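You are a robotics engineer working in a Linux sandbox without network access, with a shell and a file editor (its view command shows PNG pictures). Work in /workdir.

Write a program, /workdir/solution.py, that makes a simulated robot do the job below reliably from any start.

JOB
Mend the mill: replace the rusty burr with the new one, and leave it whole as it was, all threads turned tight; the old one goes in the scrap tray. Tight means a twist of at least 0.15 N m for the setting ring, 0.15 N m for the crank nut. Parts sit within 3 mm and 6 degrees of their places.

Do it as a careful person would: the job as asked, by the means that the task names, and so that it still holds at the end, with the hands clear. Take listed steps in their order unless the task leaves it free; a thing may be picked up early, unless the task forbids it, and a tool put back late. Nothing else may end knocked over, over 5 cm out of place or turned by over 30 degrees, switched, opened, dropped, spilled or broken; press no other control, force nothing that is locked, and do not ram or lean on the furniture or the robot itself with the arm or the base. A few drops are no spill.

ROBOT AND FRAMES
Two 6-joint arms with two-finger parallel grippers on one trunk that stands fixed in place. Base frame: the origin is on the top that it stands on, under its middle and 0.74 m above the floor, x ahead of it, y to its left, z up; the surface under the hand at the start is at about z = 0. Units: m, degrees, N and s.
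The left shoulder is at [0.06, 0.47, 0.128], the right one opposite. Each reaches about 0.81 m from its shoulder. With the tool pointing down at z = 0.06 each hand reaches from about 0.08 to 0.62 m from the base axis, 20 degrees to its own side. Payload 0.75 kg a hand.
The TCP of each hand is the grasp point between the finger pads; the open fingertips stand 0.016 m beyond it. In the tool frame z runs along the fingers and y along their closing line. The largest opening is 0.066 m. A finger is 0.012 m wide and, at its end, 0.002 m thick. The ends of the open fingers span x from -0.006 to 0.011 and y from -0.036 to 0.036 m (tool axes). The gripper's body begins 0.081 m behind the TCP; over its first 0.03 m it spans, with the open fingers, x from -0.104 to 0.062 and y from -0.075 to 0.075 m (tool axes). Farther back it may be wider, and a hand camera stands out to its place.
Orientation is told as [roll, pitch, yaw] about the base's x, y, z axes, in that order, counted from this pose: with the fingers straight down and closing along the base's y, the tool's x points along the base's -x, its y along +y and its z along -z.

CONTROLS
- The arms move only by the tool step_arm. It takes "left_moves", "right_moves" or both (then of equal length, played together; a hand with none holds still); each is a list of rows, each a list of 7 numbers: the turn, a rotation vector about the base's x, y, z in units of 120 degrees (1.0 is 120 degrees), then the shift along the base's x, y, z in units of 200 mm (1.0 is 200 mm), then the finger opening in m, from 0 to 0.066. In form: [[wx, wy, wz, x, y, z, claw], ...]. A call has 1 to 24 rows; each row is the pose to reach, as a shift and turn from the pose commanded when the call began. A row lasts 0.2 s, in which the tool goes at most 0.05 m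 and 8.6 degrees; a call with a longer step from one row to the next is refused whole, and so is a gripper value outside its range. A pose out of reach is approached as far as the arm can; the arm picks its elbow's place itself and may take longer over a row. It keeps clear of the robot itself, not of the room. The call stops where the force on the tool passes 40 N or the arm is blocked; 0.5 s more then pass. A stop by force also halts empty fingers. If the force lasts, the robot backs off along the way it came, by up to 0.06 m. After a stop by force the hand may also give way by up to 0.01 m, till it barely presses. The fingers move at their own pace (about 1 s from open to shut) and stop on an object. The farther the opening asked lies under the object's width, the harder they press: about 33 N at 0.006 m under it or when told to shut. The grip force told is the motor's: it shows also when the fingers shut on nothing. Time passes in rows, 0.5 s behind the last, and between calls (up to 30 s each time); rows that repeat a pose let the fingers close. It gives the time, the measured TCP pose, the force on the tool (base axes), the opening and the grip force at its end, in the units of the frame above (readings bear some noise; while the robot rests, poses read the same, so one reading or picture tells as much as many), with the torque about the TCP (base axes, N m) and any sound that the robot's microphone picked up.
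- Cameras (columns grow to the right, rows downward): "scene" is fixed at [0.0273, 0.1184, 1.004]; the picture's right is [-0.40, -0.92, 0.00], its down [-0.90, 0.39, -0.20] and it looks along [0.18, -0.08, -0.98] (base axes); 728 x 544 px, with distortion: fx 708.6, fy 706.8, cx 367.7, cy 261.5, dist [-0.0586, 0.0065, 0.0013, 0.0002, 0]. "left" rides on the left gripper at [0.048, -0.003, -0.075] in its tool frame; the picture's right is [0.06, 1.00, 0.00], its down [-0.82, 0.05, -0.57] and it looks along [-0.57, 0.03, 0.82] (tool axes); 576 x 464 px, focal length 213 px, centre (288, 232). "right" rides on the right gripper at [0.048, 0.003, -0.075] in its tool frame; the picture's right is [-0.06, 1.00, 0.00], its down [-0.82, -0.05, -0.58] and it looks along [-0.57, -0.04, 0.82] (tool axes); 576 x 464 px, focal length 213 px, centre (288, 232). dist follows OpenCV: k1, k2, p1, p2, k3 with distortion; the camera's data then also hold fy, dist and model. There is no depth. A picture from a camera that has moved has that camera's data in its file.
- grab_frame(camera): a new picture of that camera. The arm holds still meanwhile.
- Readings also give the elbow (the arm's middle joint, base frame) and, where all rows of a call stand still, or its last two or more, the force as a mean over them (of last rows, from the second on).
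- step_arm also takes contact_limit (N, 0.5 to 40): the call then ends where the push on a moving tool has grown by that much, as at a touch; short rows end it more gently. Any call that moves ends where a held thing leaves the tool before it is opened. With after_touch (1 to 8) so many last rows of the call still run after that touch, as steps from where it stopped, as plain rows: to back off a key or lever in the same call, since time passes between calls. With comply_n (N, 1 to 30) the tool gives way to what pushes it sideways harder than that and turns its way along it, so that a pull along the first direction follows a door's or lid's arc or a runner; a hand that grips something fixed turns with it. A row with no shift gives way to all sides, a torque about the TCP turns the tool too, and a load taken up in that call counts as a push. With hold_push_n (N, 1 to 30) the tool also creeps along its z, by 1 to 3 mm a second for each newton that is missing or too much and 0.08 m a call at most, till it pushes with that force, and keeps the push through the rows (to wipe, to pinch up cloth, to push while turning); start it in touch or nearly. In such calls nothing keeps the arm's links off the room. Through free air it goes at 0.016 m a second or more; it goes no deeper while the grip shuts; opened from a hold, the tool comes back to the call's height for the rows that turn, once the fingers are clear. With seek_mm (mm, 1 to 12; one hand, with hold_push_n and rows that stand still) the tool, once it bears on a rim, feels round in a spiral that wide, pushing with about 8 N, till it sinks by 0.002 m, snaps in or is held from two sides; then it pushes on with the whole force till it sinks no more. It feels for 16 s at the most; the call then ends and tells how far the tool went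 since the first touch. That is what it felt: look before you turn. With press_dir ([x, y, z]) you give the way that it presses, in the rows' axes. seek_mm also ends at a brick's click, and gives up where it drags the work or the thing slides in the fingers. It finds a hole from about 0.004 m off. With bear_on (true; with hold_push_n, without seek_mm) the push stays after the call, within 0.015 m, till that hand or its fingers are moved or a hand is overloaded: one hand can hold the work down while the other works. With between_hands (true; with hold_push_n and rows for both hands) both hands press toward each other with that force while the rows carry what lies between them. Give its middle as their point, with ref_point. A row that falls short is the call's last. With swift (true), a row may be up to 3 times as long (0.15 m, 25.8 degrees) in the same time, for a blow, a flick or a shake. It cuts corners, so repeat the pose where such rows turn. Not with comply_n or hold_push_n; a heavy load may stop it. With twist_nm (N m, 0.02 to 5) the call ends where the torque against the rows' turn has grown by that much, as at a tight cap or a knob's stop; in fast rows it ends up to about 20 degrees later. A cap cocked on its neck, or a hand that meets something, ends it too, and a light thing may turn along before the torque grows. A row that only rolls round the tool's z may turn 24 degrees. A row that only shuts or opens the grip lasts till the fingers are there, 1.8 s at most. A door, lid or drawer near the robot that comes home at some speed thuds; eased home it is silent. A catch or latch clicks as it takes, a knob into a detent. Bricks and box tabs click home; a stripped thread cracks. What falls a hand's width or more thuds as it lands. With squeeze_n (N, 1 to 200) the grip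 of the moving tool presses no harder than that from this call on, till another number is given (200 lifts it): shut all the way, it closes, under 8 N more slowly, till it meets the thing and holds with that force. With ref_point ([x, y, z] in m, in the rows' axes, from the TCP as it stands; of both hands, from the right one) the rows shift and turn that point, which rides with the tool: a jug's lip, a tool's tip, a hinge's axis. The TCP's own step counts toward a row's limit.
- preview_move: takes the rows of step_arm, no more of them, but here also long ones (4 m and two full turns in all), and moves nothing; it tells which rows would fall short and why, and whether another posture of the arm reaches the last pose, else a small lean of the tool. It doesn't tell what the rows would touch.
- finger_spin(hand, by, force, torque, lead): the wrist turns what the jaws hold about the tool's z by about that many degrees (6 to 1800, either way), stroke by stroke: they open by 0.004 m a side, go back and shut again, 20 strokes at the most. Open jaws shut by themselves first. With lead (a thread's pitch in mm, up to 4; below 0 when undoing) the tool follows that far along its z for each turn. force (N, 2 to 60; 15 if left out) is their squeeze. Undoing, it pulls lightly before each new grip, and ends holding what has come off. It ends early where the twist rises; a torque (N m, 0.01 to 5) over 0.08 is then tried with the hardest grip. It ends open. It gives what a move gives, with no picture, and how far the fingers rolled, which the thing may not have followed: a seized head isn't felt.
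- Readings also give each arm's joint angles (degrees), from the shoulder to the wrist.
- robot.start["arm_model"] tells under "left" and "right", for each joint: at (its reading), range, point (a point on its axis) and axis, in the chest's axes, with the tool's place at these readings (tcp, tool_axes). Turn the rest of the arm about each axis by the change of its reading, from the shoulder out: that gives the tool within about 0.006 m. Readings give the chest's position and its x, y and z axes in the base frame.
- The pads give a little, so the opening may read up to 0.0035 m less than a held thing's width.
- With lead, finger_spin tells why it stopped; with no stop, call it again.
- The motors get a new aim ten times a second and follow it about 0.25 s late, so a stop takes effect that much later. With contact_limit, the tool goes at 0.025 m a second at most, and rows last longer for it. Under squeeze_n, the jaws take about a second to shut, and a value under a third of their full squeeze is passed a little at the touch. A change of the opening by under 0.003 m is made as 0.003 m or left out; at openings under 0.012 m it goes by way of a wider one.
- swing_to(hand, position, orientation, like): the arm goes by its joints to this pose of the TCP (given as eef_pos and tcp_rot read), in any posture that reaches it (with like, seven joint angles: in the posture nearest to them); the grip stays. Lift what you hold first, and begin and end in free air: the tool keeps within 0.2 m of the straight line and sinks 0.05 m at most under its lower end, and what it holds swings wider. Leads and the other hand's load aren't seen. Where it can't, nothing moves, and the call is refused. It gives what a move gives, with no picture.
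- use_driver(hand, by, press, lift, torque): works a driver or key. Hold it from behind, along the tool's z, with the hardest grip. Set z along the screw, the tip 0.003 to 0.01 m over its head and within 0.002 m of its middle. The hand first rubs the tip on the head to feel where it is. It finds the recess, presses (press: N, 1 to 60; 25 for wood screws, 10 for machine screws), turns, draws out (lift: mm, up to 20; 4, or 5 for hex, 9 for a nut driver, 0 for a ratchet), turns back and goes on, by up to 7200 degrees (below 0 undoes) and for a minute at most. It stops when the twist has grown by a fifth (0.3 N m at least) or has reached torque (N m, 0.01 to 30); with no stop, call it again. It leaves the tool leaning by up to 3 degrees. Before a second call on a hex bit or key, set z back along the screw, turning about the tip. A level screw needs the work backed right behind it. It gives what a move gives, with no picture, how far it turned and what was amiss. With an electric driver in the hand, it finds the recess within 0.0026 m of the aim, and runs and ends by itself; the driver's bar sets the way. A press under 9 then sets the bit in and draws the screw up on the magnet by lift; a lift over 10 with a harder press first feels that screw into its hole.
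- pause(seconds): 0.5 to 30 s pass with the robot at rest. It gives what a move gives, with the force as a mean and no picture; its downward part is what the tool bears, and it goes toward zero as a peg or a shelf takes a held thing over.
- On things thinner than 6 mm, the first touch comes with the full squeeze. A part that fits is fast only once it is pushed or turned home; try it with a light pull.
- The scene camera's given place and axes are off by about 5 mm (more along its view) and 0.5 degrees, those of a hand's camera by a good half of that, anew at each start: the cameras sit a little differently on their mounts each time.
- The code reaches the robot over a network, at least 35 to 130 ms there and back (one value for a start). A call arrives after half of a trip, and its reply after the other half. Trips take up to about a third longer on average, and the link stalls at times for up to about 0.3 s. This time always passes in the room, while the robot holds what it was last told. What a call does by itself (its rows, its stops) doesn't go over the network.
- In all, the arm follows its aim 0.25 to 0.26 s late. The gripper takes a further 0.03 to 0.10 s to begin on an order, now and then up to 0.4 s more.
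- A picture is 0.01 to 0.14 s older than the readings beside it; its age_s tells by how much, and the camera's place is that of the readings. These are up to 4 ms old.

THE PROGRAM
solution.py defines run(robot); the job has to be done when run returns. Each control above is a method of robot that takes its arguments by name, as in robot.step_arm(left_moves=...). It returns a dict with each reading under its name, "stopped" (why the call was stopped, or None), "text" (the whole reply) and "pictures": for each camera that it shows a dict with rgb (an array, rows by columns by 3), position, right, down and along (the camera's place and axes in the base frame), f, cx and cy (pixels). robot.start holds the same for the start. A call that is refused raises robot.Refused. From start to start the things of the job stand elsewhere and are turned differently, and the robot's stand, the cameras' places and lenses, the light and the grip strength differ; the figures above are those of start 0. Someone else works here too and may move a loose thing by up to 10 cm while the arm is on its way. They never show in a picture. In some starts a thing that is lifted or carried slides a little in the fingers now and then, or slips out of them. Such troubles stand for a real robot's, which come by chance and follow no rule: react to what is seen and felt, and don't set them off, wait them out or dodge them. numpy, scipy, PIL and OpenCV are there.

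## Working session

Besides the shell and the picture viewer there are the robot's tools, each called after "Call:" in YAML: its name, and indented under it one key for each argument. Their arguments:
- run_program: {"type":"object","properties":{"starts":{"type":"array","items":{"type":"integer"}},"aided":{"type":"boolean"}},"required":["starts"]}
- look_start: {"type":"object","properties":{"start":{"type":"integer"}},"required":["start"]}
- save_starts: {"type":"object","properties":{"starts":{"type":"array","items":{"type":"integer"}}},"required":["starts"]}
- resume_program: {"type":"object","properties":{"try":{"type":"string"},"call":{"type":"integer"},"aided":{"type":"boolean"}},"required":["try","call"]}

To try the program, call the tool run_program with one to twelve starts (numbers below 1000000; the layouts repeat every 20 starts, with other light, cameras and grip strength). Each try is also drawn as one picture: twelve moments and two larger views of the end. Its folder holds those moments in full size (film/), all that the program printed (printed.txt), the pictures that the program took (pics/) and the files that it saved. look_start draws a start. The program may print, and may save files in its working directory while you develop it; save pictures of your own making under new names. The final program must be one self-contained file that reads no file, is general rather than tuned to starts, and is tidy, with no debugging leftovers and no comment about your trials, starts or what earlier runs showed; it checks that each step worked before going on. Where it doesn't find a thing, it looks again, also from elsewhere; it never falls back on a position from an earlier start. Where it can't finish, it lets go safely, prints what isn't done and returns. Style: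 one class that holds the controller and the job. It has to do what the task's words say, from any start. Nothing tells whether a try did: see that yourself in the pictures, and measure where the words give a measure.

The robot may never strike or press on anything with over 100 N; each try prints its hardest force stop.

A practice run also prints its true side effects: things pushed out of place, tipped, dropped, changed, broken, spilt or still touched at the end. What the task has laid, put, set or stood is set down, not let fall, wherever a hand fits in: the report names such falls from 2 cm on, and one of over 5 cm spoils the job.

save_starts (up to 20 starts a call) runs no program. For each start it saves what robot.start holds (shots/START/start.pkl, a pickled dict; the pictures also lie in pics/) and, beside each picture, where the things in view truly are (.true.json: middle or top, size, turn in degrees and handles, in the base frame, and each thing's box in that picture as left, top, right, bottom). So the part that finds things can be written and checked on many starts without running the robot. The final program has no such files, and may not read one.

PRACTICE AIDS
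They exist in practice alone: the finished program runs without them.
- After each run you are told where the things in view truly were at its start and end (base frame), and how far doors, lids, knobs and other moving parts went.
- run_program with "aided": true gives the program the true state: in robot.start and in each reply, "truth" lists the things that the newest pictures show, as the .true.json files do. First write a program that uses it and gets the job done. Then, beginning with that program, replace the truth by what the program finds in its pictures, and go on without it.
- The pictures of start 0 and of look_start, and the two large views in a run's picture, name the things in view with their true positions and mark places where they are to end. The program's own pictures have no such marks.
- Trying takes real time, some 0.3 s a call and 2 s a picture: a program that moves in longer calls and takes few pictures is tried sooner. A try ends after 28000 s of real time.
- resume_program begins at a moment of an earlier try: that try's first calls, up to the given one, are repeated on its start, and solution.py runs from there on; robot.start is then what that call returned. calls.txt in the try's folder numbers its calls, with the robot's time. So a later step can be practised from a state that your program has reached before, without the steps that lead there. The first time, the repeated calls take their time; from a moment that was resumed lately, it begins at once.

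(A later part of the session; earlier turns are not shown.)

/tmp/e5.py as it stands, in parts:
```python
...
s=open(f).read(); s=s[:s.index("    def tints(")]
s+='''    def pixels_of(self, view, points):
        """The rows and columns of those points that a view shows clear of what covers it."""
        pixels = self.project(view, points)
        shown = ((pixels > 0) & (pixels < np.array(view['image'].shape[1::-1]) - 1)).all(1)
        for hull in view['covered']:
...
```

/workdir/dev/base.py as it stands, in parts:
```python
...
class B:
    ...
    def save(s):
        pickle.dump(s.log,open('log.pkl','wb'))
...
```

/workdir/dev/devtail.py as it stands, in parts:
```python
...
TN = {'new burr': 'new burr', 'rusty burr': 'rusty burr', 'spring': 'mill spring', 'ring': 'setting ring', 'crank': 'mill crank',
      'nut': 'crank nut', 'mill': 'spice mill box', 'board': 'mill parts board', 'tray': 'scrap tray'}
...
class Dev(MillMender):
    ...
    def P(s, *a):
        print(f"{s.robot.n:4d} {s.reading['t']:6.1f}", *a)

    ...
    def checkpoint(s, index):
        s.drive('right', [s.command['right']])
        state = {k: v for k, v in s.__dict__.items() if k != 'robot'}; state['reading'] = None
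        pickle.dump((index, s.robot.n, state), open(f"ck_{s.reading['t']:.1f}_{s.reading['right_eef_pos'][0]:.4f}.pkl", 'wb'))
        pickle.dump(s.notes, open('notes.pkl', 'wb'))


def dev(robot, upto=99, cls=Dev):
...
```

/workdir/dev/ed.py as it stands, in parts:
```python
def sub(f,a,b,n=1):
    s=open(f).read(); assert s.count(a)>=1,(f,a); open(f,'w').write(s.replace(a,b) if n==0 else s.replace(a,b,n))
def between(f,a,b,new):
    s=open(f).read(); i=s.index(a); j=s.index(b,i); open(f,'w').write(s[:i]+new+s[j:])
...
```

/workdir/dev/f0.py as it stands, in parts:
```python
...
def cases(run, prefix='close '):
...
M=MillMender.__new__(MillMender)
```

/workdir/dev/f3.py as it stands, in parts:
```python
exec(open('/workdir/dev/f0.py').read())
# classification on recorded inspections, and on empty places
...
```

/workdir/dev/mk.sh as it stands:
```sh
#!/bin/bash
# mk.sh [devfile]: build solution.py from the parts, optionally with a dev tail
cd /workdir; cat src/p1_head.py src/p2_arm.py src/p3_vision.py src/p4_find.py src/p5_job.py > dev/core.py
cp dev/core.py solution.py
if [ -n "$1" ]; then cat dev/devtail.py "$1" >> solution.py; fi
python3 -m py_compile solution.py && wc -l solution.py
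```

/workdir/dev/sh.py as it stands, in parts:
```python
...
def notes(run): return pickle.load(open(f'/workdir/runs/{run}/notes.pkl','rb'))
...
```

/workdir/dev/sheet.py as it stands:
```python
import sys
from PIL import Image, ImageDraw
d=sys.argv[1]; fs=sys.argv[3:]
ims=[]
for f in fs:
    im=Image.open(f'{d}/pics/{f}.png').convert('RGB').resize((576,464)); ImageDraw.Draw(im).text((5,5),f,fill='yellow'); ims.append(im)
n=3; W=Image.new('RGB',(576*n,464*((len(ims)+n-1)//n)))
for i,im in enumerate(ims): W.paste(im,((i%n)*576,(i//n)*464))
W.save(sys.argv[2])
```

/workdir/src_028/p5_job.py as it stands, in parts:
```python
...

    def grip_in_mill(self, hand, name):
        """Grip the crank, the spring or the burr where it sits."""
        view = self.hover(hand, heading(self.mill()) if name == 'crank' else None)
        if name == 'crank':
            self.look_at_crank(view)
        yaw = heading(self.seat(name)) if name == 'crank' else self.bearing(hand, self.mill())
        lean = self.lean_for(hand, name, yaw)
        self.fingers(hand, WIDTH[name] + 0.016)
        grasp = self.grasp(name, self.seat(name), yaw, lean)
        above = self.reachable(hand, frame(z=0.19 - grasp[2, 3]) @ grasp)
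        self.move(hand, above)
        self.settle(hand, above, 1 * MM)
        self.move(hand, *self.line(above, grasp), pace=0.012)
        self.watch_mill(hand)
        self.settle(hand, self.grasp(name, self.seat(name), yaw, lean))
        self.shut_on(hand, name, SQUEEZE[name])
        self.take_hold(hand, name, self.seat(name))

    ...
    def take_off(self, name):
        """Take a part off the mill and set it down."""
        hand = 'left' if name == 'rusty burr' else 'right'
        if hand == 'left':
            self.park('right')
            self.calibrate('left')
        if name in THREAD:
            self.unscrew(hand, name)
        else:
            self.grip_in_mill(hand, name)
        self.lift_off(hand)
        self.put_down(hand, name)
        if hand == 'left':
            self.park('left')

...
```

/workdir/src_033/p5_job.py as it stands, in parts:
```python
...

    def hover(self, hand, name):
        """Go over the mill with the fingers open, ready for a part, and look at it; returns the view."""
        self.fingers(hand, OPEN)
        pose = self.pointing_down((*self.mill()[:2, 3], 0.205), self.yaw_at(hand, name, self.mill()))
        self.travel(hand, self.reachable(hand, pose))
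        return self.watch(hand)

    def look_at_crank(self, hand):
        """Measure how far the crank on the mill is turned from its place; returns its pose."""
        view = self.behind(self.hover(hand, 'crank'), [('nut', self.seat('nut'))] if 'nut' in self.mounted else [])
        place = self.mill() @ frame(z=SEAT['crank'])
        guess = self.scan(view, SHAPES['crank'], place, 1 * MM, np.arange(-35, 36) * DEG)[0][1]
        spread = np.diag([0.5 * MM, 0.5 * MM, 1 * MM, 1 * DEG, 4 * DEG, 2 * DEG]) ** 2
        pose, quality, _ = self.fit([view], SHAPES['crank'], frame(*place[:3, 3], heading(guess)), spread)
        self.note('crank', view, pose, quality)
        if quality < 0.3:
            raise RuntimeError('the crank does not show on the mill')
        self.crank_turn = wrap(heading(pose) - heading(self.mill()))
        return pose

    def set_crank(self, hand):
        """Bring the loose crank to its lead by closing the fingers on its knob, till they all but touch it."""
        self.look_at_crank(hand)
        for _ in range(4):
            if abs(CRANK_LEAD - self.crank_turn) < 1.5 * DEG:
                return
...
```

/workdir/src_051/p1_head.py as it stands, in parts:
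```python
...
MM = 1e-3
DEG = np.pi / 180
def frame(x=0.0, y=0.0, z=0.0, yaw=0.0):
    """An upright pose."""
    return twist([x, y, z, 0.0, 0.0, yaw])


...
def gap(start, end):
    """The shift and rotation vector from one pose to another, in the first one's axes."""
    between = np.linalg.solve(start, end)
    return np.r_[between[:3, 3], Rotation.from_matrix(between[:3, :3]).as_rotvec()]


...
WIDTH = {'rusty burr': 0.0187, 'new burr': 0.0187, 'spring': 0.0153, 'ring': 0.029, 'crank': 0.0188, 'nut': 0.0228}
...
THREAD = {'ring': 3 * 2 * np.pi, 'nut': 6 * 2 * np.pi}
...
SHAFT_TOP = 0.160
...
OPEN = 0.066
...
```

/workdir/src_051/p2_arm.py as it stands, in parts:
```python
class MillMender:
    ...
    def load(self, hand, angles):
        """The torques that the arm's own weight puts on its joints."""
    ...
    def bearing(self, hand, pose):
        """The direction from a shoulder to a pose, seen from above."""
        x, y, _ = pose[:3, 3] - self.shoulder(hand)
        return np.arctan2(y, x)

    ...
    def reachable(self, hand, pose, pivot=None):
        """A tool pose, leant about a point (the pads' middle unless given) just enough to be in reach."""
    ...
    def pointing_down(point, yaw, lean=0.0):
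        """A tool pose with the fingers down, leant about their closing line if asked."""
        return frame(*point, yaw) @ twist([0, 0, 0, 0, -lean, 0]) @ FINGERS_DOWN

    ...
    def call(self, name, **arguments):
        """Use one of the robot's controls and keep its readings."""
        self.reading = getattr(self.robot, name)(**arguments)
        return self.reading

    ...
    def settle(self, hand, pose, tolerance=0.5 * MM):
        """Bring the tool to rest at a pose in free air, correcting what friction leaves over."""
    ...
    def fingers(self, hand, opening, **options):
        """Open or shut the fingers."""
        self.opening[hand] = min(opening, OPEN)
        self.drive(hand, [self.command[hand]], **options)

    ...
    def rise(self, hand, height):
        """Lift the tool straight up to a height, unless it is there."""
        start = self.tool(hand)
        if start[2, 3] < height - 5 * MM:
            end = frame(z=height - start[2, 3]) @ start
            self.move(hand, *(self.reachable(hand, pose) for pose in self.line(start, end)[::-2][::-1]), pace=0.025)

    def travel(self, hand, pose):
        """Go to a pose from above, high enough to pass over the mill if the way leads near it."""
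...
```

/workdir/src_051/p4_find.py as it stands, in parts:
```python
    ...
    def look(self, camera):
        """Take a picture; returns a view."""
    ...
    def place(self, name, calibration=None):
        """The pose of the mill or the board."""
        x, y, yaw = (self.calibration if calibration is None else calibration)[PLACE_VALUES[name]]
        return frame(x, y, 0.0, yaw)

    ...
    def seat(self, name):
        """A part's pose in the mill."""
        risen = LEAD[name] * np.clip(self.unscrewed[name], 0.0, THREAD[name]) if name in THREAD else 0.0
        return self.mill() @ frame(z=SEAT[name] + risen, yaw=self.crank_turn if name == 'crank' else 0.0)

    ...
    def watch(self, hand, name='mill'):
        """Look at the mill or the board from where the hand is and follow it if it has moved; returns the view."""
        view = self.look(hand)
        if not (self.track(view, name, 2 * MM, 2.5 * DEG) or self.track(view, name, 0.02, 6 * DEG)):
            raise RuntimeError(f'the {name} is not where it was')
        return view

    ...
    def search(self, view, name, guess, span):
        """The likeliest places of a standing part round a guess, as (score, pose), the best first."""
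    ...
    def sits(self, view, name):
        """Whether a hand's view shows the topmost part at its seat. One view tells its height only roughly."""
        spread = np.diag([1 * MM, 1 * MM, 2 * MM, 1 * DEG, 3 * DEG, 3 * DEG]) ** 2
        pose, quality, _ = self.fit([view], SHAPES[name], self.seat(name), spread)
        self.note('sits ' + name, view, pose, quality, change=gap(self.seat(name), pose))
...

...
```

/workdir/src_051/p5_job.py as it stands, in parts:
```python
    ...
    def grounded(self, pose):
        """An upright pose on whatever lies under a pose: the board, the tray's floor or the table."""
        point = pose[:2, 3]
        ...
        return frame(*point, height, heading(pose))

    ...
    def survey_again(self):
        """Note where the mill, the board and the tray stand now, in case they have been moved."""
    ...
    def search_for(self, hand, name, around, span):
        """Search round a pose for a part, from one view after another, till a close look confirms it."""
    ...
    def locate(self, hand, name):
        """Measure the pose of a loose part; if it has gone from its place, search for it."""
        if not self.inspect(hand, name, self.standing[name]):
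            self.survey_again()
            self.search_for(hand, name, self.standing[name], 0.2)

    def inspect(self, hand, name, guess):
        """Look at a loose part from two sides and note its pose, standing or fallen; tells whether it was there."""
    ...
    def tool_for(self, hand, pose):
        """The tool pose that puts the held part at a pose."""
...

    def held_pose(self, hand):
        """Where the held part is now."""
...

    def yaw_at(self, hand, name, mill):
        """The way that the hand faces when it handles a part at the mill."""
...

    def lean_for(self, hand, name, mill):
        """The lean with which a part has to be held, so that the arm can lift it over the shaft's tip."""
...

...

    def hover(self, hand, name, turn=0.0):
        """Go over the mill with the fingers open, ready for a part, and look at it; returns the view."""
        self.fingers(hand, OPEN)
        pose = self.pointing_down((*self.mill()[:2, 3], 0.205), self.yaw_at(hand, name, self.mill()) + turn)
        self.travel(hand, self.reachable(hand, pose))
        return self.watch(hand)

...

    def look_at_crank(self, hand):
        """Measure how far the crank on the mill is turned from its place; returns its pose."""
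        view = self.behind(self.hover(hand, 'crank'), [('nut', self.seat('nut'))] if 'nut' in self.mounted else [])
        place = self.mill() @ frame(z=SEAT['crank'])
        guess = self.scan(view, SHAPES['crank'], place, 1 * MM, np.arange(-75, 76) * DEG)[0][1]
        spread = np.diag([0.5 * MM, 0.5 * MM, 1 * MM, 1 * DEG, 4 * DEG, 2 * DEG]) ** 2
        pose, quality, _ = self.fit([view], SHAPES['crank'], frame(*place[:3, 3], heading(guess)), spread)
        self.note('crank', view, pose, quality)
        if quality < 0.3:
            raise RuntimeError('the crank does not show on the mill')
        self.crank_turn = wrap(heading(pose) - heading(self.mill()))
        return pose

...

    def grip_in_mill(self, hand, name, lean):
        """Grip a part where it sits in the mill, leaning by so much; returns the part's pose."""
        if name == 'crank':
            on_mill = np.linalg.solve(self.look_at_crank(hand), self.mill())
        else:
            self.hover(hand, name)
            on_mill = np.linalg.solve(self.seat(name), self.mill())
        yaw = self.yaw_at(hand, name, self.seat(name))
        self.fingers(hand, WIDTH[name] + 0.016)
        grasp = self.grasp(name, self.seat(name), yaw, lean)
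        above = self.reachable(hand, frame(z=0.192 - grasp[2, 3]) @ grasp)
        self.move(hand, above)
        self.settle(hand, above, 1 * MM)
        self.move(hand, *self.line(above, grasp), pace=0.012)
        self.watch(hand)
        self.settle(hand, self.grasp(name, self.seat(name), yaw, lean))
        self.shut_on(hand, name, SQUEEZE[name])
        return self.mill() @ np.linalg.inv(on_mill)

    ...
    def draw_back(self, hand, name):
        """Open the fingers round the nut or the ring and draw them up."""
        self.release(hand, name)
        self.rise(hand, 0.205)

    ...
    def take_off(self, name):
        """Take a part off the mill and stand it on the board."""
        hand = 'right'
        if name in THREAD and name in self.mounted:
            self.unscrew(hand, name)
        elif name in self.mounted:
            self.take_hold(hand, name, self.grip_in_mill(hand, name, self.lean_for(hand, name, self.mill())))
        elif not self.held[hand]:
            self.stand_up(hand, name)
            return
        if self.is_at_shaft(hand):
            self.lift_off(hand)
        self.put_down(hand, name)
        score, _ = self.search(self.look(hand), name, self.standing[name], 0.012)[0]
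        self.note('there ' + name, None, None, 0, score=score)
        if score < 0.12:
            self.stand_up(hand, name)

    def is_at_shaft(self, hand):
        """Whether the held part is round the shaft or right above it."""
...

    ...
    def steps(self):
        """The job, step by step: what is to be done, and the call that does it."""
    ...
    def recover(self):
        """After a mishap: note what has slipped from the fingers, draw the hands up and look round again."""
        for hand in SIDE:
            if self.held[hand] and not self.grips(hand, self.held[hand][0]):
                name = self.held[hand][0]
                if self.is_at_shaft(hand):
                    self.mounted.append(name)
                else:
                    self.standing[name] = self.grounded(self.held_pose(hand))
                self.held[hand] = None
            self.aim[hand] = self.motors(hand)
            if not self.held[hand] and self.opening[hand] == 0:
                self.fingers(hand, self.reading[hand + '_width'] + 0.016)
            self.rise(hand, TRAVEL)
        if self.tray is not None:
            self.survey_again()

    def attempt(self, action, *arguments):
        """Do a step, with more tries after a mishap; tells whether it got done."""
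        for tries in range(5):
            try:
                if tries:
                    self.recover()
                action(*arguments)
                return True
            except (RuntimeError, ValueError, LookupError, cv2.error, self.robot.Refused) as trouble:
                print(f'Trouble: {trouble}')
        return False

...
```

View /tmp/v213.png

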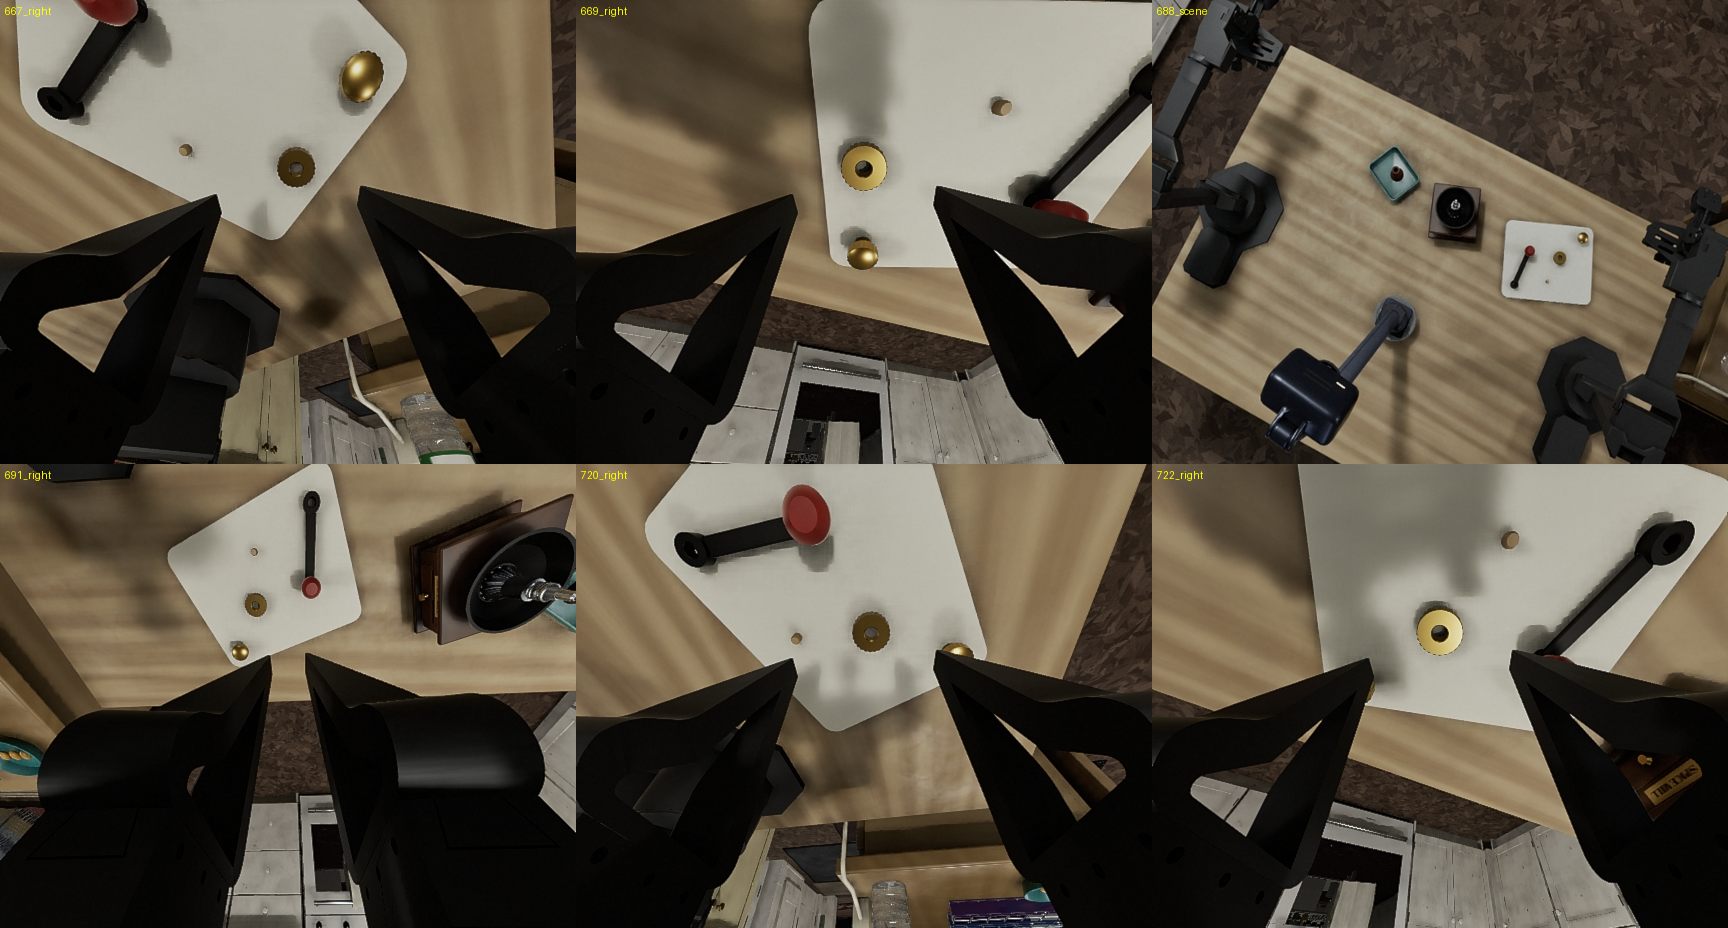

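```bash
cd /workdir && for d in runs/0[34]*_start* runs/05*_start*; do f=$d/log.txt; [ -f $f ] || f=$d/printed.txt; n=$(grep -c -E "left the tool|slipped out" $f 2>/dev/null); [ "$n" != "0" ] && [ -n "$n" ] && echo "$d $n"; done | tr '\n' ';'; echo; ls -d runs/* | sed 's/_start.*//' | sort | uniq -c | tr '\n' ' '; cat dev/f0.py; cat dev/t5.py
```

```text
runs/034_start41 2;runs/034_start45 4;runs/034_start90 2;runs/035_start50 2;runs/036_start90 4;runs/038_start90 10;runs/039_start102 4;runs/039_start110 4;runs/039_start130 2;runs/044_start110 2;runs/046_start103 2;runs/046_start112 2;runs/046_start124 2;runs/047_start205 1;runs/047_start208 2;runs/047_start210 1;runs/048_start106 2;runs/048_start109 2;runs/049_start109 2;runs/049_start205 2;runs/049_start210 2;runs/051_start212 1;runs/051_start214 1;runs/051_start217 2;runs/051_start222 1;
      1 runs/002       2 runs/003       2 runs/004       1 runs/005       1 runs/006       4 runs/007       1 runs/008       1 runs/009       1 runs/010       1 runs/011       1 runs/012       1 runs/013       4 runs/014       1 runs/015       1 runs/016       1 runs/017       1 runs/018       1 runs/019       4 runs/021       3 runs/022       1 runs/023       4 runs/024       1 runs/025       1 runs/026       1 runs/027      12 runs/028      12 runs/029       1 runs/030       4 runs/031       4 runs/032       1 runs/033      12 runs/034       4 runs/035       1 runs/036       4 runs/037       1 runs/038       8 runs/039       1 runs/040       1 runs/041       1 runs/042       1 runs/043       1 runs/044      12 runs/046      12 runs/047      12 runs/048       8 runs/049       8 runs/050      12 runs/051 import sys, pickle, glob, cv2, numpy as np
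sys.path.insert(0,'/workdir/dev')
from core import *
TN = {'new burr': 'new burr', 'rusty burr': 'rusty burr', 'spring': 'mill spring', 'ring': 'setting ring', 'crank': 'mill crank',
      'nut': 'crank nut', 'mill': 'spice mill box', 'board': 'mill parts board', 'tray': 'scrap tray'}
def pics(d):
    fs=sorted(glob.glob(d+'/pics/*.png'), key=lambda f:int(f.split('/')[-1].split('_')[0]))
    return [f for f in fs if not f.split('/')[-1].startswith('000')]
def full(d,v,P):
    f=P[v['pic']-1]; assert v['camera'] in f,(f,v['camera'])
    return {**v,'image':cv2.imread(f)[:,:,::-1].astype(np.float32),'fields':{},'file':f}
def cases(run, prefix='close '):
    for d in sorted(glob.glob(f'/workdir/runs/{run}_*')):
        N=pickle.load(open(d+'/notes.pkl','rb')); P=pics(d)
        for n in N:
            if n['tag'].startswith(prefix):
                name=n['tag'][len(prefix):]
                views=[full(d,v,P) for v in (n['views'] or [n['view']])]
                t=next((x for v in views[::-1] for x in v['truth'] if x['name']==TN.get(name)),None)
                yield d,name,views,t,n
M=MillMender.__new__(MillMender)


class Drop(Dev):
    """Practice only: lets the burrs go once on their way, to exercise the recovery."""
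    def drop(s, hand, name):
        done = s.__dict__.setdefault('dropped', set())
        if name in done: return
        done.add(name)
        rng = np.random.default_rng(int(s.calibration[30] * 1e5) % 1000 + len(done))
        if name == 'rusty burr':
            p = s.tray[:2, 3] + rng.normal(0, 0.008, 2); yaw = s.bearing(hand, s.tray)
            s.travel(hand, s.pointing_down((*p, rng.uniform(0.12, 0.2)), yaw, rng.choice([0, 25]) * DEG))
        else:
            base, posts = s.tool(hand)[:2, 3], s.obstacles()
            for _ in range(3000):
                p = base + rng.normal(0, 0.06, 2); yaw = rng.uniform(0, 7)
                goal = s.pointing_down((*p, 0.07), yaw, 65 * DEG)
                if p[0] < s.place('board')[0, 3] + 0.03 and np.linalg.norm(p - s.mill()[:2, 3]) > 0.18 and s.apart(np.array([[*p, 0.01, 0]]), posts[posts[:, 3] > 0.02]) > 0.04 and s.room(goal, OPEN, posts) > 0.01 and s.is_easy(hand, goal): break
            s.slant_to(hand, goal @ np.eye(4))
        s.fingers(hand, OPEN); s.call('pause', seconds=2)
        s.rise(hand, 0.2); s.move(hand, s.reachable(hand, s.pointing_down((*p, 0.22), yaw)))
        s.fingers(hand, 0.0)
        v = s.look('scene')
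        s.P('DROP', name, np.round(p, 3).tolist(), [(x['centre'], x['tilt']) for x in v['truth'] if x['name'] == TN[name]])
        raise RuntimeError('practice drop')

    def slip_on(s, hand, name):
        s.drop(hand, name)
        Dev.slip_on(s, hand, name)

    def over_tray(s, hand):
        s.drop(hand, 'rusty burr')
        return Dev.over_tray(s, hand)


def run(robot):
    dev(robot, 7, Drop)
```

```bash
cd /workdir && for d in 034_start41 034_start45 034_start90 035_start50 039_start102 039_start110 039_start130 046_start103 046_start112 046_start124 048_start106 048_start109 049_start109 049_start205 049_start210; do echo "== $d"; grep -n -B2 -A9 -E "^Trouble.*(left the tool|slipped out)" runs/$d/log.txt | grep -E "=====|Trouble|!!|close|lying|fallen|hold|slide" | cut -c1-170 | head -14; done
```

```text
== 034_start41
82-   !! 162 step_arm stopped in row 1 (right hand): the held thing left the tool; the commanded pose is now the measured one ["right joints allow a turn about the tool's
83:Trouble: the right arm stopped: stopped in row 1 (right hand): the held thing left the tool; the commanded pose is now the measured one
== 034_start45
112-   !! 187 step_arm stopped in row 5 (right hand): the held thing left the tool; the commanded pose is now the measured one ["right joints allow a turn about the tool'
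113:Trouble: the right arm stopped: stopped in row 5 (right hand): the held thing left the tool; the commanded pose is now the measured one
510-   !! 797 step_arm stopped in row 5 (right hand): the held thing left the tool; the commanded pose is now the measured one ["right joints allow a turn about the tool'
511:Trouble: the right arm stopped: stopped in row 5 (right hand): the held thing left the tool; the commanded pose is now the measured one
== 034_start90
158-   !! 322 step_arm stopped in row 5 (right hand): the held thing left the tool; the commanded pose is now the measured one ["right joints allow a turn about the tool'
159:Trouble: the right arm stopped: stopped in row 5 (right hand): the held thing left the tool; the commanded pose is now the measured one
== 035_start50
126-   !! 231 step_arm stopped in row 2 (right hand): the held thing left the tool; the commanded pose is now the measured one ["right joints allow a turn about the tool'
127:Trouble: the right arm stopped: stopped in row 2 (right hand): the held thing left the tool; the commanded pose is now the measured one
== 039_start102
107-   !! 175 step_arm stopped in row 8 (right hand): the held thing left the tool; the commanded pose is now the measured one ["right joints allow a turn about the tool'
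108:Trouble: the right arm stopped: stopped in row 8 (right hand): the held thing left the tool; the commanded pose is now the measured one
192-   !! 317 step_arm stopped in row 1 (right hand): the held thing left the tool; the commanded pose is now the measured one ["right joints allow a turn about the tool'
193:Trouble: the right arm stopped: stopped in row 1 (right hand): the held thing left the tool; the commanded pose is now the measured one
== 039_start110
318-   !! 555 step_arm stopped in row 4 (right hand): the held thing left the tool; the commanded pose is now the measured one ["right joints allow a turn about the tool'
319:Trouble: the right arm stopped: stopped in row 4 (right hand): the held thing left the tool; the commanded pose is now the measured one
636-   !! 1189 step_arm stopped in row 2 (right hand): the held thing left the tool; the commanded pose is now the measured one ["right joints allow a turn about the tool
637:Trouble: the right arm stopped: stopped in row 2 (right hand): the held thing left the tool; the commanded pose is now the measured one
== 039_start130
192-   !! 323 step_arm stopped in row 1 (right hand): the held thing left the tool; the commanded pose is now the measured one ["right joints allow a turn about the tool'
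193:Trouble: the right arm stopped: stopped in row 1 (right hand): the held thing left the tool; the commanded pose is now the measured one
== 046_start103
378-   !! 610 step_arm stopped in row 1 (right hand): the held thing left the tool; the commanded pose is now the measured one ["right joints allow a turn about the tool'
379:Trouble: the right arm stopped: stopped in row 1 (right hand): the held thing left the tool; the commanded pose is now the measured one
== 046_start112
114-   !! 193 step_arm stopped in row 3 (right hand): the held thing left the tool; the commanded pose is now the measured one ["right joints allow a turn about the tool'
115:Trouble: the right arm stopped: stopped in row 3 (right hand): the held thing left the tool; the commanded pose is now the measured one
== 046_start124
397-   !! 650 step_arm stopped in row 4 (right hand): the held thing left the tool; the commanded pose is now the measured one ["right joints allow a turn about the tool'
398:Trouble: the right arm stopped: stopped in row 4 (right hand): the held thing left the tool; the commanded pose is now the measured one
== 048_start106
251-   !! 399 step_arm stopped in row 16 (right hand): the held thing left the tool; the commanded pose is now the measured one ["right joints allow a turn about the tool
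252:Trouble: the right arm stopped: stopped in row 16 (right hand): the held thing left the tool; the commanded pose is now the measured one
== 048_start109
213-   !! 369 step_arm stopped in row 3 (right hand): the held thing left the tool; the commanded pose is now the measured one ["right joints allow a turn about the tool'
214:Trouble: the right arm stopped: stopped in row 3 (right hand): the held thing left the tool; the commanded pose is now the measured one
== 049_start109
278- 450  548.6 slide at [ 215.6   10.3  127.9] y-71.3 t0.4 tool-mill [ -1.1   0.4 171.9] roll 3 F [0.1, -1.2, -3.4] Tz 0.0 w 0.0157 g 0.2 off [-1.2  0.6] goal 131.5
279-   !! 451 step_arm stopped in row 1 (left hand): the held thing left the tool; the commanded pose is now the measured one ['stopped in row 1 (left hand): the held thi
280:Trouble: the left arm stopped: stopped in row 1 (left hand): the held thing left the tool; the commanded pose is now the measured one
== 049_start205
297-   !! 489 step_arm stopped in row 8 (left hand): the held thing left the tool; the commanded pose is now the measured one ['heard: thud', 'stopped in row 8 (left hand
298:Trouble: the left arm stopped: stopped in row 8 (left hand): the held thing left the tool; the commanded pose is now the measured one
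306- 499  605.5 ===== 6 put on the new burr
== 049_start210
604-   !! 1084 step_arm stopped in row 5 (right hand): the held thing left the tool; the commanded pose is now the measured one ["right joints allow a turn about the tool
605:Trouble: the right arm stopped: stopped in row 5 (right hand): the held thing left the tool; the commanded pose is now the measured one
613-1096 1416.1 inspected crank r q0.06 at [ 318.2 -248.3    7.7] y2.0 t0.0 err [ 60.1  11.7   4.7] ey-2.0 T3 merit 0.0 fallen 0.17 tilt 63.0
```

```bash
cd /workdir && python3 dev/sheet.py runs/051_start214 /tmp/a.png 276_scene; ls runs/051_start214/pics | grep png | awk -F_ '$1>255 && $1<300' | tr '\n' ' '; echo;  ls runs/051_start217/pics | grep png | awk -F_ '($1>520 && $1<590)||($1>835&&$1<880)' | tr '\n' ' '; echo; ls runs/051_start222/pics | grep png | awk -F_ '($1>240 && $1<310)' | tr '\n' ' '; grep -n "note(" src/*.py | cut -c1-170
```

```text
257_right.png 267_right.png 276_scene.png 281_right.png 283_right.png 289_right.png 295_right.png 
525_scene.png 529_right.png 532_right.png 545_right.png 552_scene.png 557_right.png 560_right.png 564_scene.png 568_scene.png 574_right.png 576_right.png 589_right.png 838_right.png 840_right.png 856_scene.png 861_right.png 863_right.png 875_right.png 879_right.png 
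249_right.png 251_right.png 256_right.png 263_scene.png 268_right.png 270_right.png 275_scene.png 279_scene.png 284_right.png 286_right.png src/p4_find.py:101:        self.note(name, view, pose, quality, surprise=surprise)
src/p4_find.py:186:        self.note(name, view, pose, quality)
src/p4_find.py:257:        self.note('sits ' + name, view, pose, quality, change=gap(self.seat(name), pose))
src/p4_find.py:274:        self.note('bare', None, None, 0, odd=sharp.sum(), of=len(sharp))
src/p4_find.py:283:        self.note('scrapped', None, None, 0, odd=rusty.sum(), of=len(rusty))
src/p5_job.py:130:                    self.note(name, view, pose, 0)
src/p5_job.py:156:        self.note('inspect ' + name, views[0], guess, score)
src/p5_job.py:168:        self.note('inspected ' + name, views[1], pose, quality, views=views, merit=merit, fallen=other_merit, tilt=tilt_of(other) / DEG)
src/p5_job.py:268:        self.note('held ' + name, view, pose, quality, change=gap(guess, pose))
src/p5_job.py:297:            self.note('slide', None, self.held_pose(hand), 0, goal=height, hand=hand)
src/p5_job.py:341:        self.note('tray', view, tray, quality)
src/p5_job.py:352:        self.note('down ' + name, None, self.held_pose(hand), 0)
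src/p5_job.py:426:        self.note('turn over', None, self.standing[name], 0, turn=turn / DEG, grasp=np.degrees(self.motors_for(hand, grasp)), end=np.degrees(self.motors
src/p5_job.py:432:        self.note('gripped', None, None, 0, hand=hand)
src/p5_job.py:438:        self.note('landed', None, end @ in_hand, 0, hand=hand)
src/p5_job.py:482:        self.note('crank', view, pose, quality)
src/p5_job.py:584:            self.note('grip', None, None, 0, hand=hand, goal=height, back=back * 1e3, down=down * 1e3)
src/p5_job.py:594:        self.note('turn', None, None, 0, hand=hand, turned=self.unscrewed[name])
src/p5_job.py:628:        self.note('lifted mill', view, mill, quality, hand=hand, goal=level)
src/p5_job.py:709:        self.note('there ' + name, None, None, 0, score=score)
```

```bash
cd /workdir && cat > dev/s1.py <<'EOF'
import glob,pickle,re,numpy as np
for d in sorted(glob.glob('/workdir/runs/0[34]*_start*')):
    try: T=pickle.load(open(d+'/trace.pkl','rb')); N=pickle.load(open(d+'/notes.pkl','rb'))
    except Exception as e: continue
    mill=N[-1]['cal'][30:32]
    for i,t in enumerate(T):
        if 'left the tool' in t['text']:
            p=np.array(eval(re.search(t['hand']+r'_eef_pos: (\[.*?\])',t['text']).group(1)))
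            print(d[-13:],t['n'],t['hand'],t['who'],'r %.0f z %.0f'%(np.linalg.norm(p[:2]-mill)*1e3,p[2]*1e3),'w before',T[i-1]['w'],'w',t['w'],'thud' in t['text'])
EOF
python3 dev/s1.py; python3 dev/sheet.py runs/051_start214 /tmp/a.png 257_right 267_right 276_scene;  python3 dev/sheet.py runs/051_start217 /tmp/b.png 545_right 552_scene 856_scene;  python3 dev/sheet.py runs/051_start222 /tmp/c.png 256_right 263_scene 286_right; python3 -c "
from PIL import Image
W=Image.new('RGB',(1728,1392))
for i,f in enumerate('abc'): W.paste(Image.open('/tmp/%s.png'%f),(0,464*i))
W.save('/tmp/abc.png')"
```

```text
/044_start110 168 right ['put_down', 'over_free_spot', 'travel', 'move'] r 374 z 100 w before 0.023 w 0.0 True
/046_start103 610 right ['slip_on', 'travel', 'rise', 'move'] r 192 z 116 w before 0.0261 w 0.0023 False
/046_start112 193 right ['over_free_spot', 'travel', 'rise', 'move'] r 3 z 234 w before 0.023 w 0.0 False
/046_start124 650 right ['screw_down', 'run_along', 'turn_thread', 'roll'] r 18 z 136 w before 0.0276 w 0.0176 False
/048_start106 399 right ['put_down', 'over_free_spot', 'travel', 'move'] r 327 z 93 w before 0.0152 w 0.0 True
/048_start109 369 right ['over_free_spot', 'travel', 'rise', 'move'] r 3 z 233 w before 0.0286 w 0.0008 False
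/049_start109 451 left ['scrap', 'lift_off', 'slide', 'move'] r 6 z 171 w before 0.0157 w 0.0042 False
/049_start205 489 left ['over_tray', 'drop', 'travel', 'move'] r 202 z 234 w before 0.0186 w 0.0 True
/049_start210 1084 right ['slip_on', 'drop', 'travel', 'move'] r 233 z 141 w before 0.0188 w 0.0 True
```

View /tmp/abc.png

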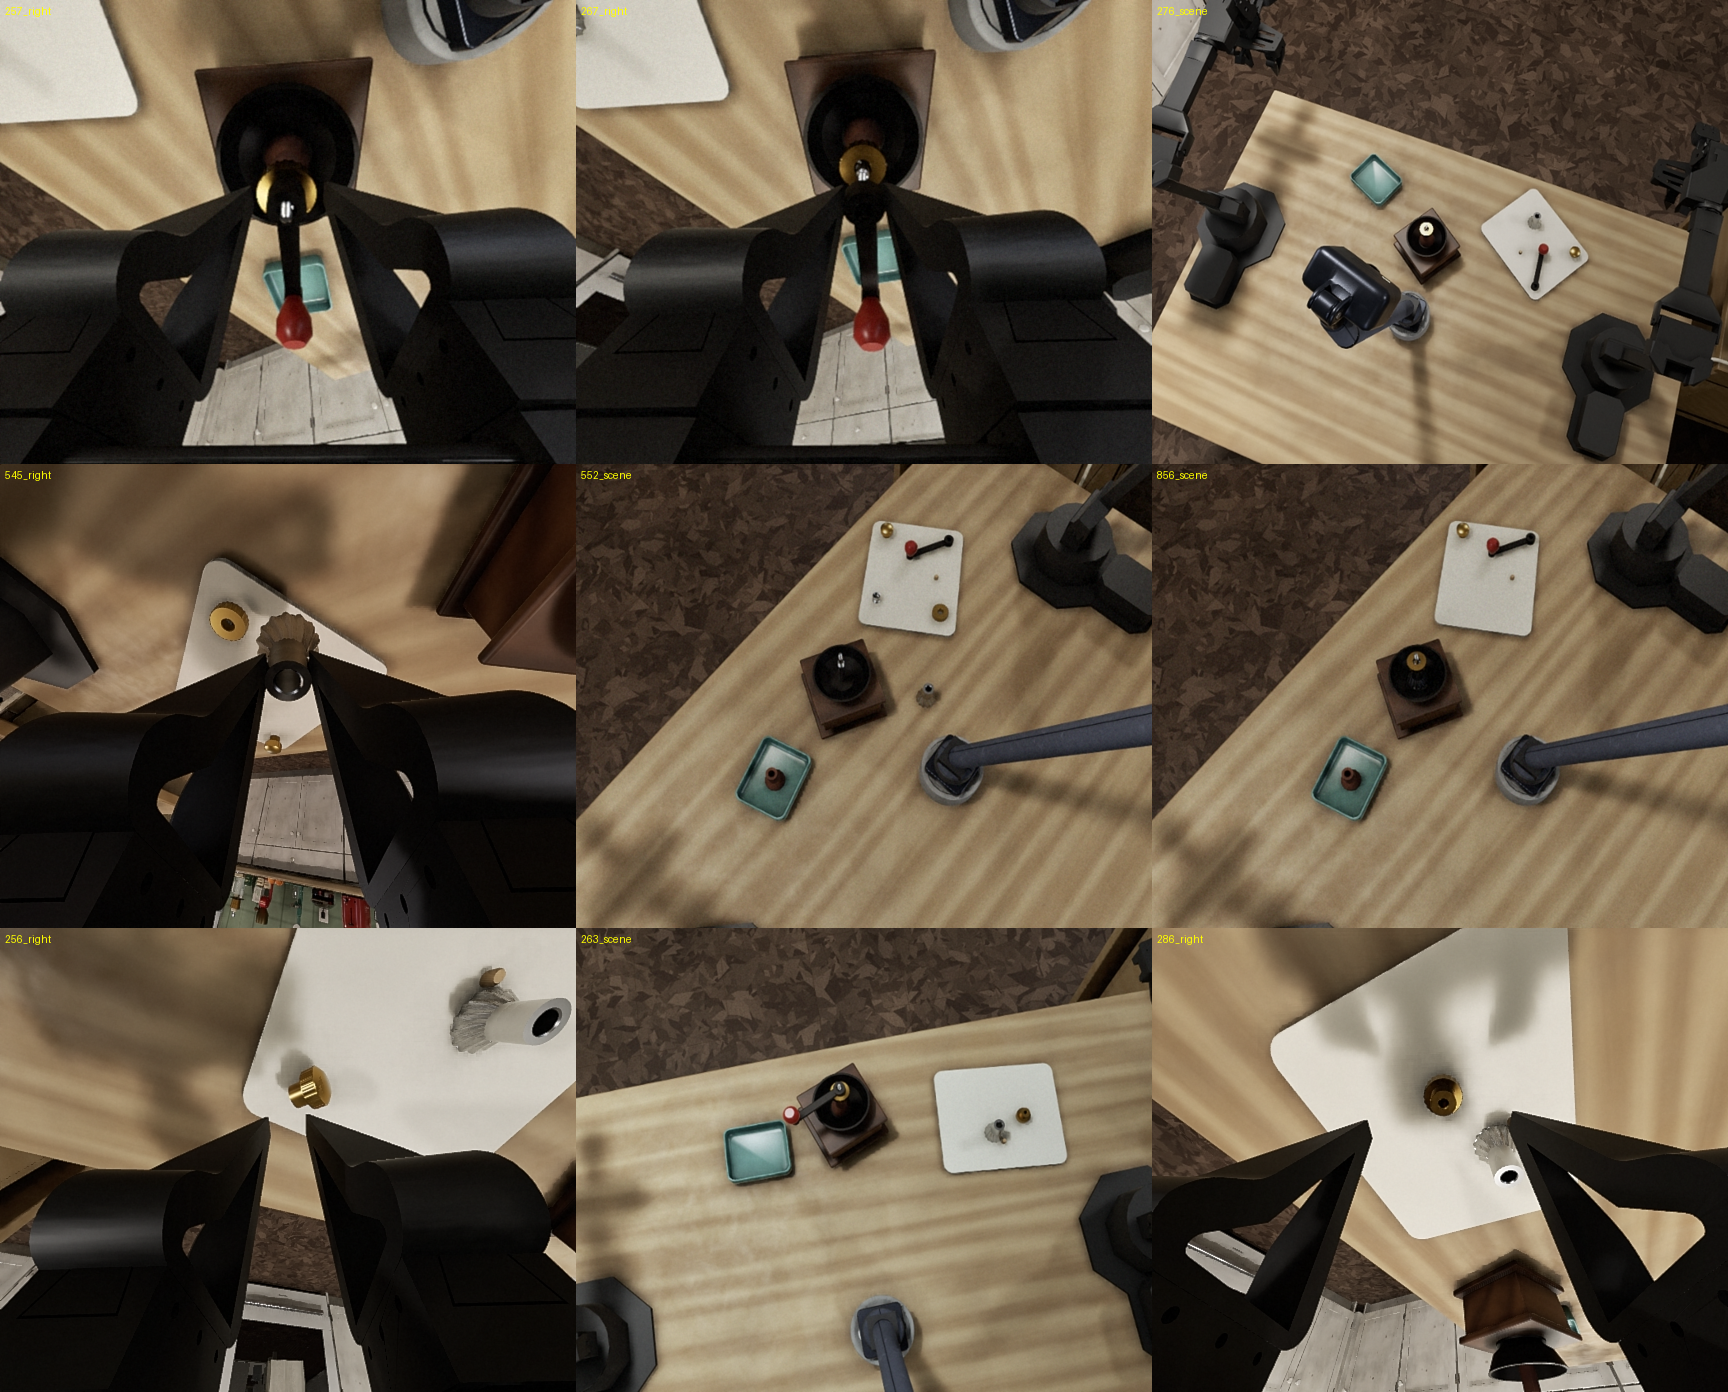

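```bash
cd /workdir && dev/mk.sh && cat > dev/s2.py <<'EOF'
exec(open('/workdir/dev/f0.py').read())
order=['new burr','spring','ring','crank','nut']
res={}
def note(tag,view,pose,q,change): M.last=(q,change[:3]*1e3)
M.note=note
for run in sys.argv[1:]:
  for d,name,views,t,n in cases(run,'sits '):
    M.calibration=n['cal']; M.unscrewed=dict(THREAD); M.crank_turn=0.0
    v=views[0]
    ok=M.sits(v,name); res.setdefault((name,'pos'),[]).append((round(float(M.last[0]),2),int(ok)))
    if name!='nut':
        nx=order[order.index(name)+1]
        ok=M.sits(v,nx); res.setdefault((nx,'neg'),[]).append((round(float(M.last[0]),2),int(ok)))
for k in sorted(res): print(k, sum(o for _,o in res[k]), len(res[k]), sorted(q for q,_ in res[k]))
EOF
python3 dev/s2.py 046 048 049
```

```text
1725 solution.py
('crank', 'neg') 0 18 [0.08, 0.08, 0.1, 0.1, 0.1, 0.12, 0.15, 0.16, 0.17, 0.18, 0.18, 0.19, 0.2, 0.2, 0.21, 0.21, 0.23, 0.25]
('crank', 'pos') 17 17 [0.53, 0.55, 0.56, 0.59, 0.61, 0.63, 0.63, 0.63, 0.64, 0.65, 0.66, 0.66, 0.67, 0.67, 0.68, 0.68, 0.71]
('new burr', 'pos') 18 18 [0.5, 0.52, 0.58, 0.62, 0.64, 0.69, 0.7, 0.7, 0.7, 0.71, 0.72, 0.73, 0.74, 0.74, 0.76, 0.77, 0.81, 0.81]
('nut', 'neg') 7 17 [0.18, 0.23, 0.25, 0.26, 0.27, 0.3, 0.32, 0.32, 0.33, 0.35, 0.36, 0.37, 0.38, 0.39, 0.4, 0.41, 0.44]
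('nut', 'pos') 17 17 [0.74, 0.75, 0.76, 0.76, 0.79, 0.79, 0.81, 0.81, 0.82, 0.83, 0.86, 0.9, 0.9, 0.91, 0.91, 0.92, 0.94]
('ring', 'neg') 8 18 [0.24, 0.27, 0.28, 0.28, 0.29, 0.3, 0.33, 0.33, 0.34, 0.35, 0.38, 0.39, 0.4, 0.4, 0.41, 0.44, 0.45, 0.46]
('ring', 'pos') 18 18 [0.71, 0.72, 0.75, 0.76, 0.76, 0.77, 0.77, 0.77, 0.78, 0.79, 0.82, 0.82, 0.83, 0.84, 0.84, 0.84, 0.87, 0.93]
('spring', 'neg') 16 18 [0.34, 0.35, 0.37, 0.37, 0.41, 0.41, 0.41, 0.42, 0.46, 0.47, 0.48, 0.49, 0.49, 0.52, 0.53, 0.54, 0.57, 0.58]
('spring', 'pos') 18 18 [0.46, 0.46, 0.5, 0.53, 0.54, 0.61, 0.62, 0.64, 0.65, 0.65, 0.66, 0.66, 0.68, 0.7, 0.7, 0.71, 0.73, 0.73]
```

```bash
cd /workdir && cat > /tmp/e1.py <<'EOF'
exec(open('/workdir/dev/ed.py').read())
import re
sub(j,'''        """Measure the pose of a loose part; if it has gone from its place, search for it."""
        if not self.inspect(hand, name, self.standing[name]):
            self.survey_again()
            self.search_for(hand, name, self.standing[name], 0.2)
''','''        """Measure the pose of a loose part; if it has gone from its place, search for it, first on the shaft."""
        if self.inspect(hand, name, self.standing[name]):
            return
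        if self.is_on_shaft(hand, name):
            del self.standing[name]
            self.mounted.append(name)
            raise RuntimeError(f'the {name} has fallen onto the shaft')
        self.survey_again()
        self.search_for(hand, name, self.standing[name], 0.2)
''')
between(j,'    def hover(self','    def look_at_crank','''    def hover(self, hand, name):
        """Go over the mill with the fingers open, ready for a part, and look at it; returns the view."""
        self.fingers(hand, OPEN)
        pose = self.pointing_down((*self.mill()[:2, 3], 0.205), self.yaw_at(hand, name, self.mill()))
        self.travel(hand, self.reachable(hand, pose))
        return self.watch(hand)

    def is_on_shaft(self, hand, name):
        """Feel for a part at its seat in the mill."""
        try:
            self.grip_in_mill(hand, name)
            return True
        except RuntimeError:
            return False
        finally:
            self.draw_back(hand, name)

    def check_seat(self, hand, name):
        """See that the topmost part sits in the mill, and in doubt feel for it; if it is not there, it is lost."""
        if not (self.sits(self.hover(hand, name), name) or self.is_on_shaft(hand, name)):
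            self.mounted.remove(name)
            self.standing[name] = self.mill()
            raise RuntimeError(f'the {name} does not sit in the mill')

''')
sub(j,'''    def grip_in_mill(self, hand, name, lean):
        """Grip a part where it sits in the mill, leaning by so much; returns the part's pose."""''','''    def grip_in_mill(self, hand, name):
        """Grip a part where it sits in the mill; returns the part's pose."""''')
sub(j,'''        yaw = self.yaw_at(hand, name, self.seat(name))
        self.fingers(hand, WIDTH[name] + 0.016)''','''        yaw, lean = self.yaw_at(hand, name, self.seat(name)), self.lean_for(hand, name, self.mill())
        self.fingers(hand, WIDTH[name] + 0.016)''')
sub(j,'self.grip_in_mill(hand, name, self.lean_for(hand, name, self.mill()))','self.grip_in_mill(hand, name)',0)
sub(j,'''                name = self.held[hand][0]
                if self.is_at_shaft(hand):
                    self.mounted.append(name)
                else:
                    self.standing[name] = self.grounded(self.held_pose(hand))
''','''                self.standing[self.held[hand][0]] = self.grounded(self.held_pose(hand))
''')
sub(j,'for tries in range(5):','for tries in range(7):')
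sub(j,'"""Open the fingers round the nut or the ring and draw them up."""','"""Open the fingers round a part in the mill and draw them up."""')
EOF
python3 /tmp/e1.py; cat dev/ed.py; grep -n "def sits" -A8 src/p4_find.py; grep -n "is_at_shaft" src/*.py
```

```text
def sub(f,a,b,n=1):
    s=open(f).read(); assert s.count(a)>=1,(f,a); open(f,'w').write(s.replace(a,b) if n==0 else s.replace(a,b,n))
def between(f,a,b,new):
    s=open(f).read(); i=s.index(a); j=s.index(b,i); open(f,'w').write(s[:i]+new+s[j:])
h,a,v,f,j=['/workdir/src/'+x for x in('p1_head.py','p2_arm.py','p3_vision.py','p4_find.py','p5_job.py')]
253:    def sits(self, view, name):
254-        """Whether a hand's view shows the topmost part at its seat. One view tells its height only roughly."""
255-        spread = np.diag([1 * MM, 1 * MM, 2 * MM, 1 * DEG, 3 * DEG, 3 * DEG]) ** 2
256-        pose, quality, _ = self.fit([view], SHAPES[name], self.seat(name), spread)
257-        self.note('sits ' + name, view, pose, quality, change=gap(self.seat(name), pose))
258-        return quality > 0.35 and (np.abs(gap(self.seat(name), pose)[:3]) < np.array([3, 3, 8]) * MM).all()
259-
260-    def pixels_of(self, view, points):
261-        """The rows and columns of those points that a view shows clear of what covers it."""
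src/p5_job.py:718:        if self.is_at_shaft(hand):
src/p5_job.py:726:    def is_at_shaft(self, hand):
```

```bash
cd /workdir && cat > /tmp/e2.py <<'EOF'
exec(open('/workdir/dev/ed.py').read())
sub(f,'''"""Whether a hand's view shows the topmost part at its seat. One view tells its height only roughly."""''','''"""Whether a hand's view clearly shows the topmost part at its seat; it tells the height only roughly."""''')
sub(f,'return quality > 0.35 and (np.abs(gap(self.seat(name), pose)[:3])','return quality > 0.6 and (np.abs(gap(self.seat(name), pose)[:3])')
EOF
python3 /tmp/e2.py; cat > dev/t6.py <<'EOF'


class Stop(BaseException):
    pass


class Drop(Dev):
    """Practice only: lets parts go over the mill, to exercise the recovery."""
    PLAN = {}

    def plan(s):
        if 'todo' not in s.__dict__:
            k = int(np.argmin([np.hypot(*(s.mill()[:2, 3] - m)) for m in MILLS]))
            s.todo = dict(PLANS[k]); s.P('PLAN', k, s.todo)
        return s.todo

    def drop(s, hand, name, way):
        off = s.plan().pop((name, way), None)
        if off is None: return
        rng = np.random.default_rng(int(s.calibration[30] * 1e5) % 1000 + len(s.todo))
        d = (s.place('board') if name != 'rusty burr' else s.tray)[:2, 3] - s.mill()[:2, 3]; d /= np.linalg.norm(d)
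        foot = frame(*(s.mill()[:2, 3] + d * off * MM), SHAFT_TOP + rng.uniform(0.015, 0.035), s.yaw_at(hand, name, s.mill()))
        s.travel(hand, s.tool_for(hand, foot)); s.settle(hand, s.tool_for(hand, foot))
        s.fingers(hand, WIDTH[name] + 0.004); s.call('pause', seconds=2)
        s.rise(hand, 0.27); s.fingers(hand, 0.0)
        v = s.look(hand)
        s.P('DROP', name, way, off, [(np.round((np.array(x['centre']) - s.mill()[:3, 3]) * 1e3).tolist(), x['tilt']) for x in v['truth'] if x['name'] == TN[name]])
        if off > 2:
            s.recover(); s.look('scene')
            for turn in (0, 120, -120):
                s.fingers(hand, OPEN)
                s.travel(hand, s.reachable(hand, s.pointing_down((*s.mill()[:2, 3], 0.205), s.bearing(hand, s.mill()) + turn * DEG)))
                v = s.watch(hand); s.note('bowl ' + name, v, None, 0)
            s.checkpoint(s.index); raise Stop()
        raise RuntimeError('practice drop')

    def attempt(s, action, *arguments):
        s.index = next((i for i, st in enumerate(s.steps()) if st[1] == action and tuple(st[2:]) == arguments), -1)
        return Dev.attempt(s, action, *arguments)

    def slip_on(s, hand, name):
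        if name in THREAD: s.unscrewed[name] = THREAD[name]
        s.drop(hand, name, 'on')
        Dev.slip_on(s, hand, name)

    def put_down(s, hand, name):
        s.drop(hand, name, 'off')
        Dev.put_down(s, hand, name)


MILLS = np.array([(.174, -.013), (.276, -.026), (.161, .013), (.256, -.017), (.329, -.036), (.22, .013), (.305, .003), (.17, -.008), (.21, 0), (.265, -.03), (.34, .001), (.224, -.005)])
ALL = {(n, w): 0 for n in ('nut', 'crank', 'ring', 'spring', 'rusty burr', 'new burr') for w in ('on', 'off')}
PLANS = [ALL, {('nut', 'off'): 15}, {('nut', 'off'): 28}, ALL, {('crank', 'off'): 18}, {('ring', 'off'): 14}, {('ring', 'off'): 28}, {('spring', 'off'): 20}, {('rusty burr', 'off'): 20},
         {('new burr', 'on'): 14}, ALL, {('nut', 'off'): 6}]


def run(robot):
    try: dev(robot, 99, Drop)
    except Stop: pickle.dump(Dev.notes, open('notes.pkl', 'wb'))
EOF
dev/mk.sh dev/t6.py
```

```text
1920 solution.py
```

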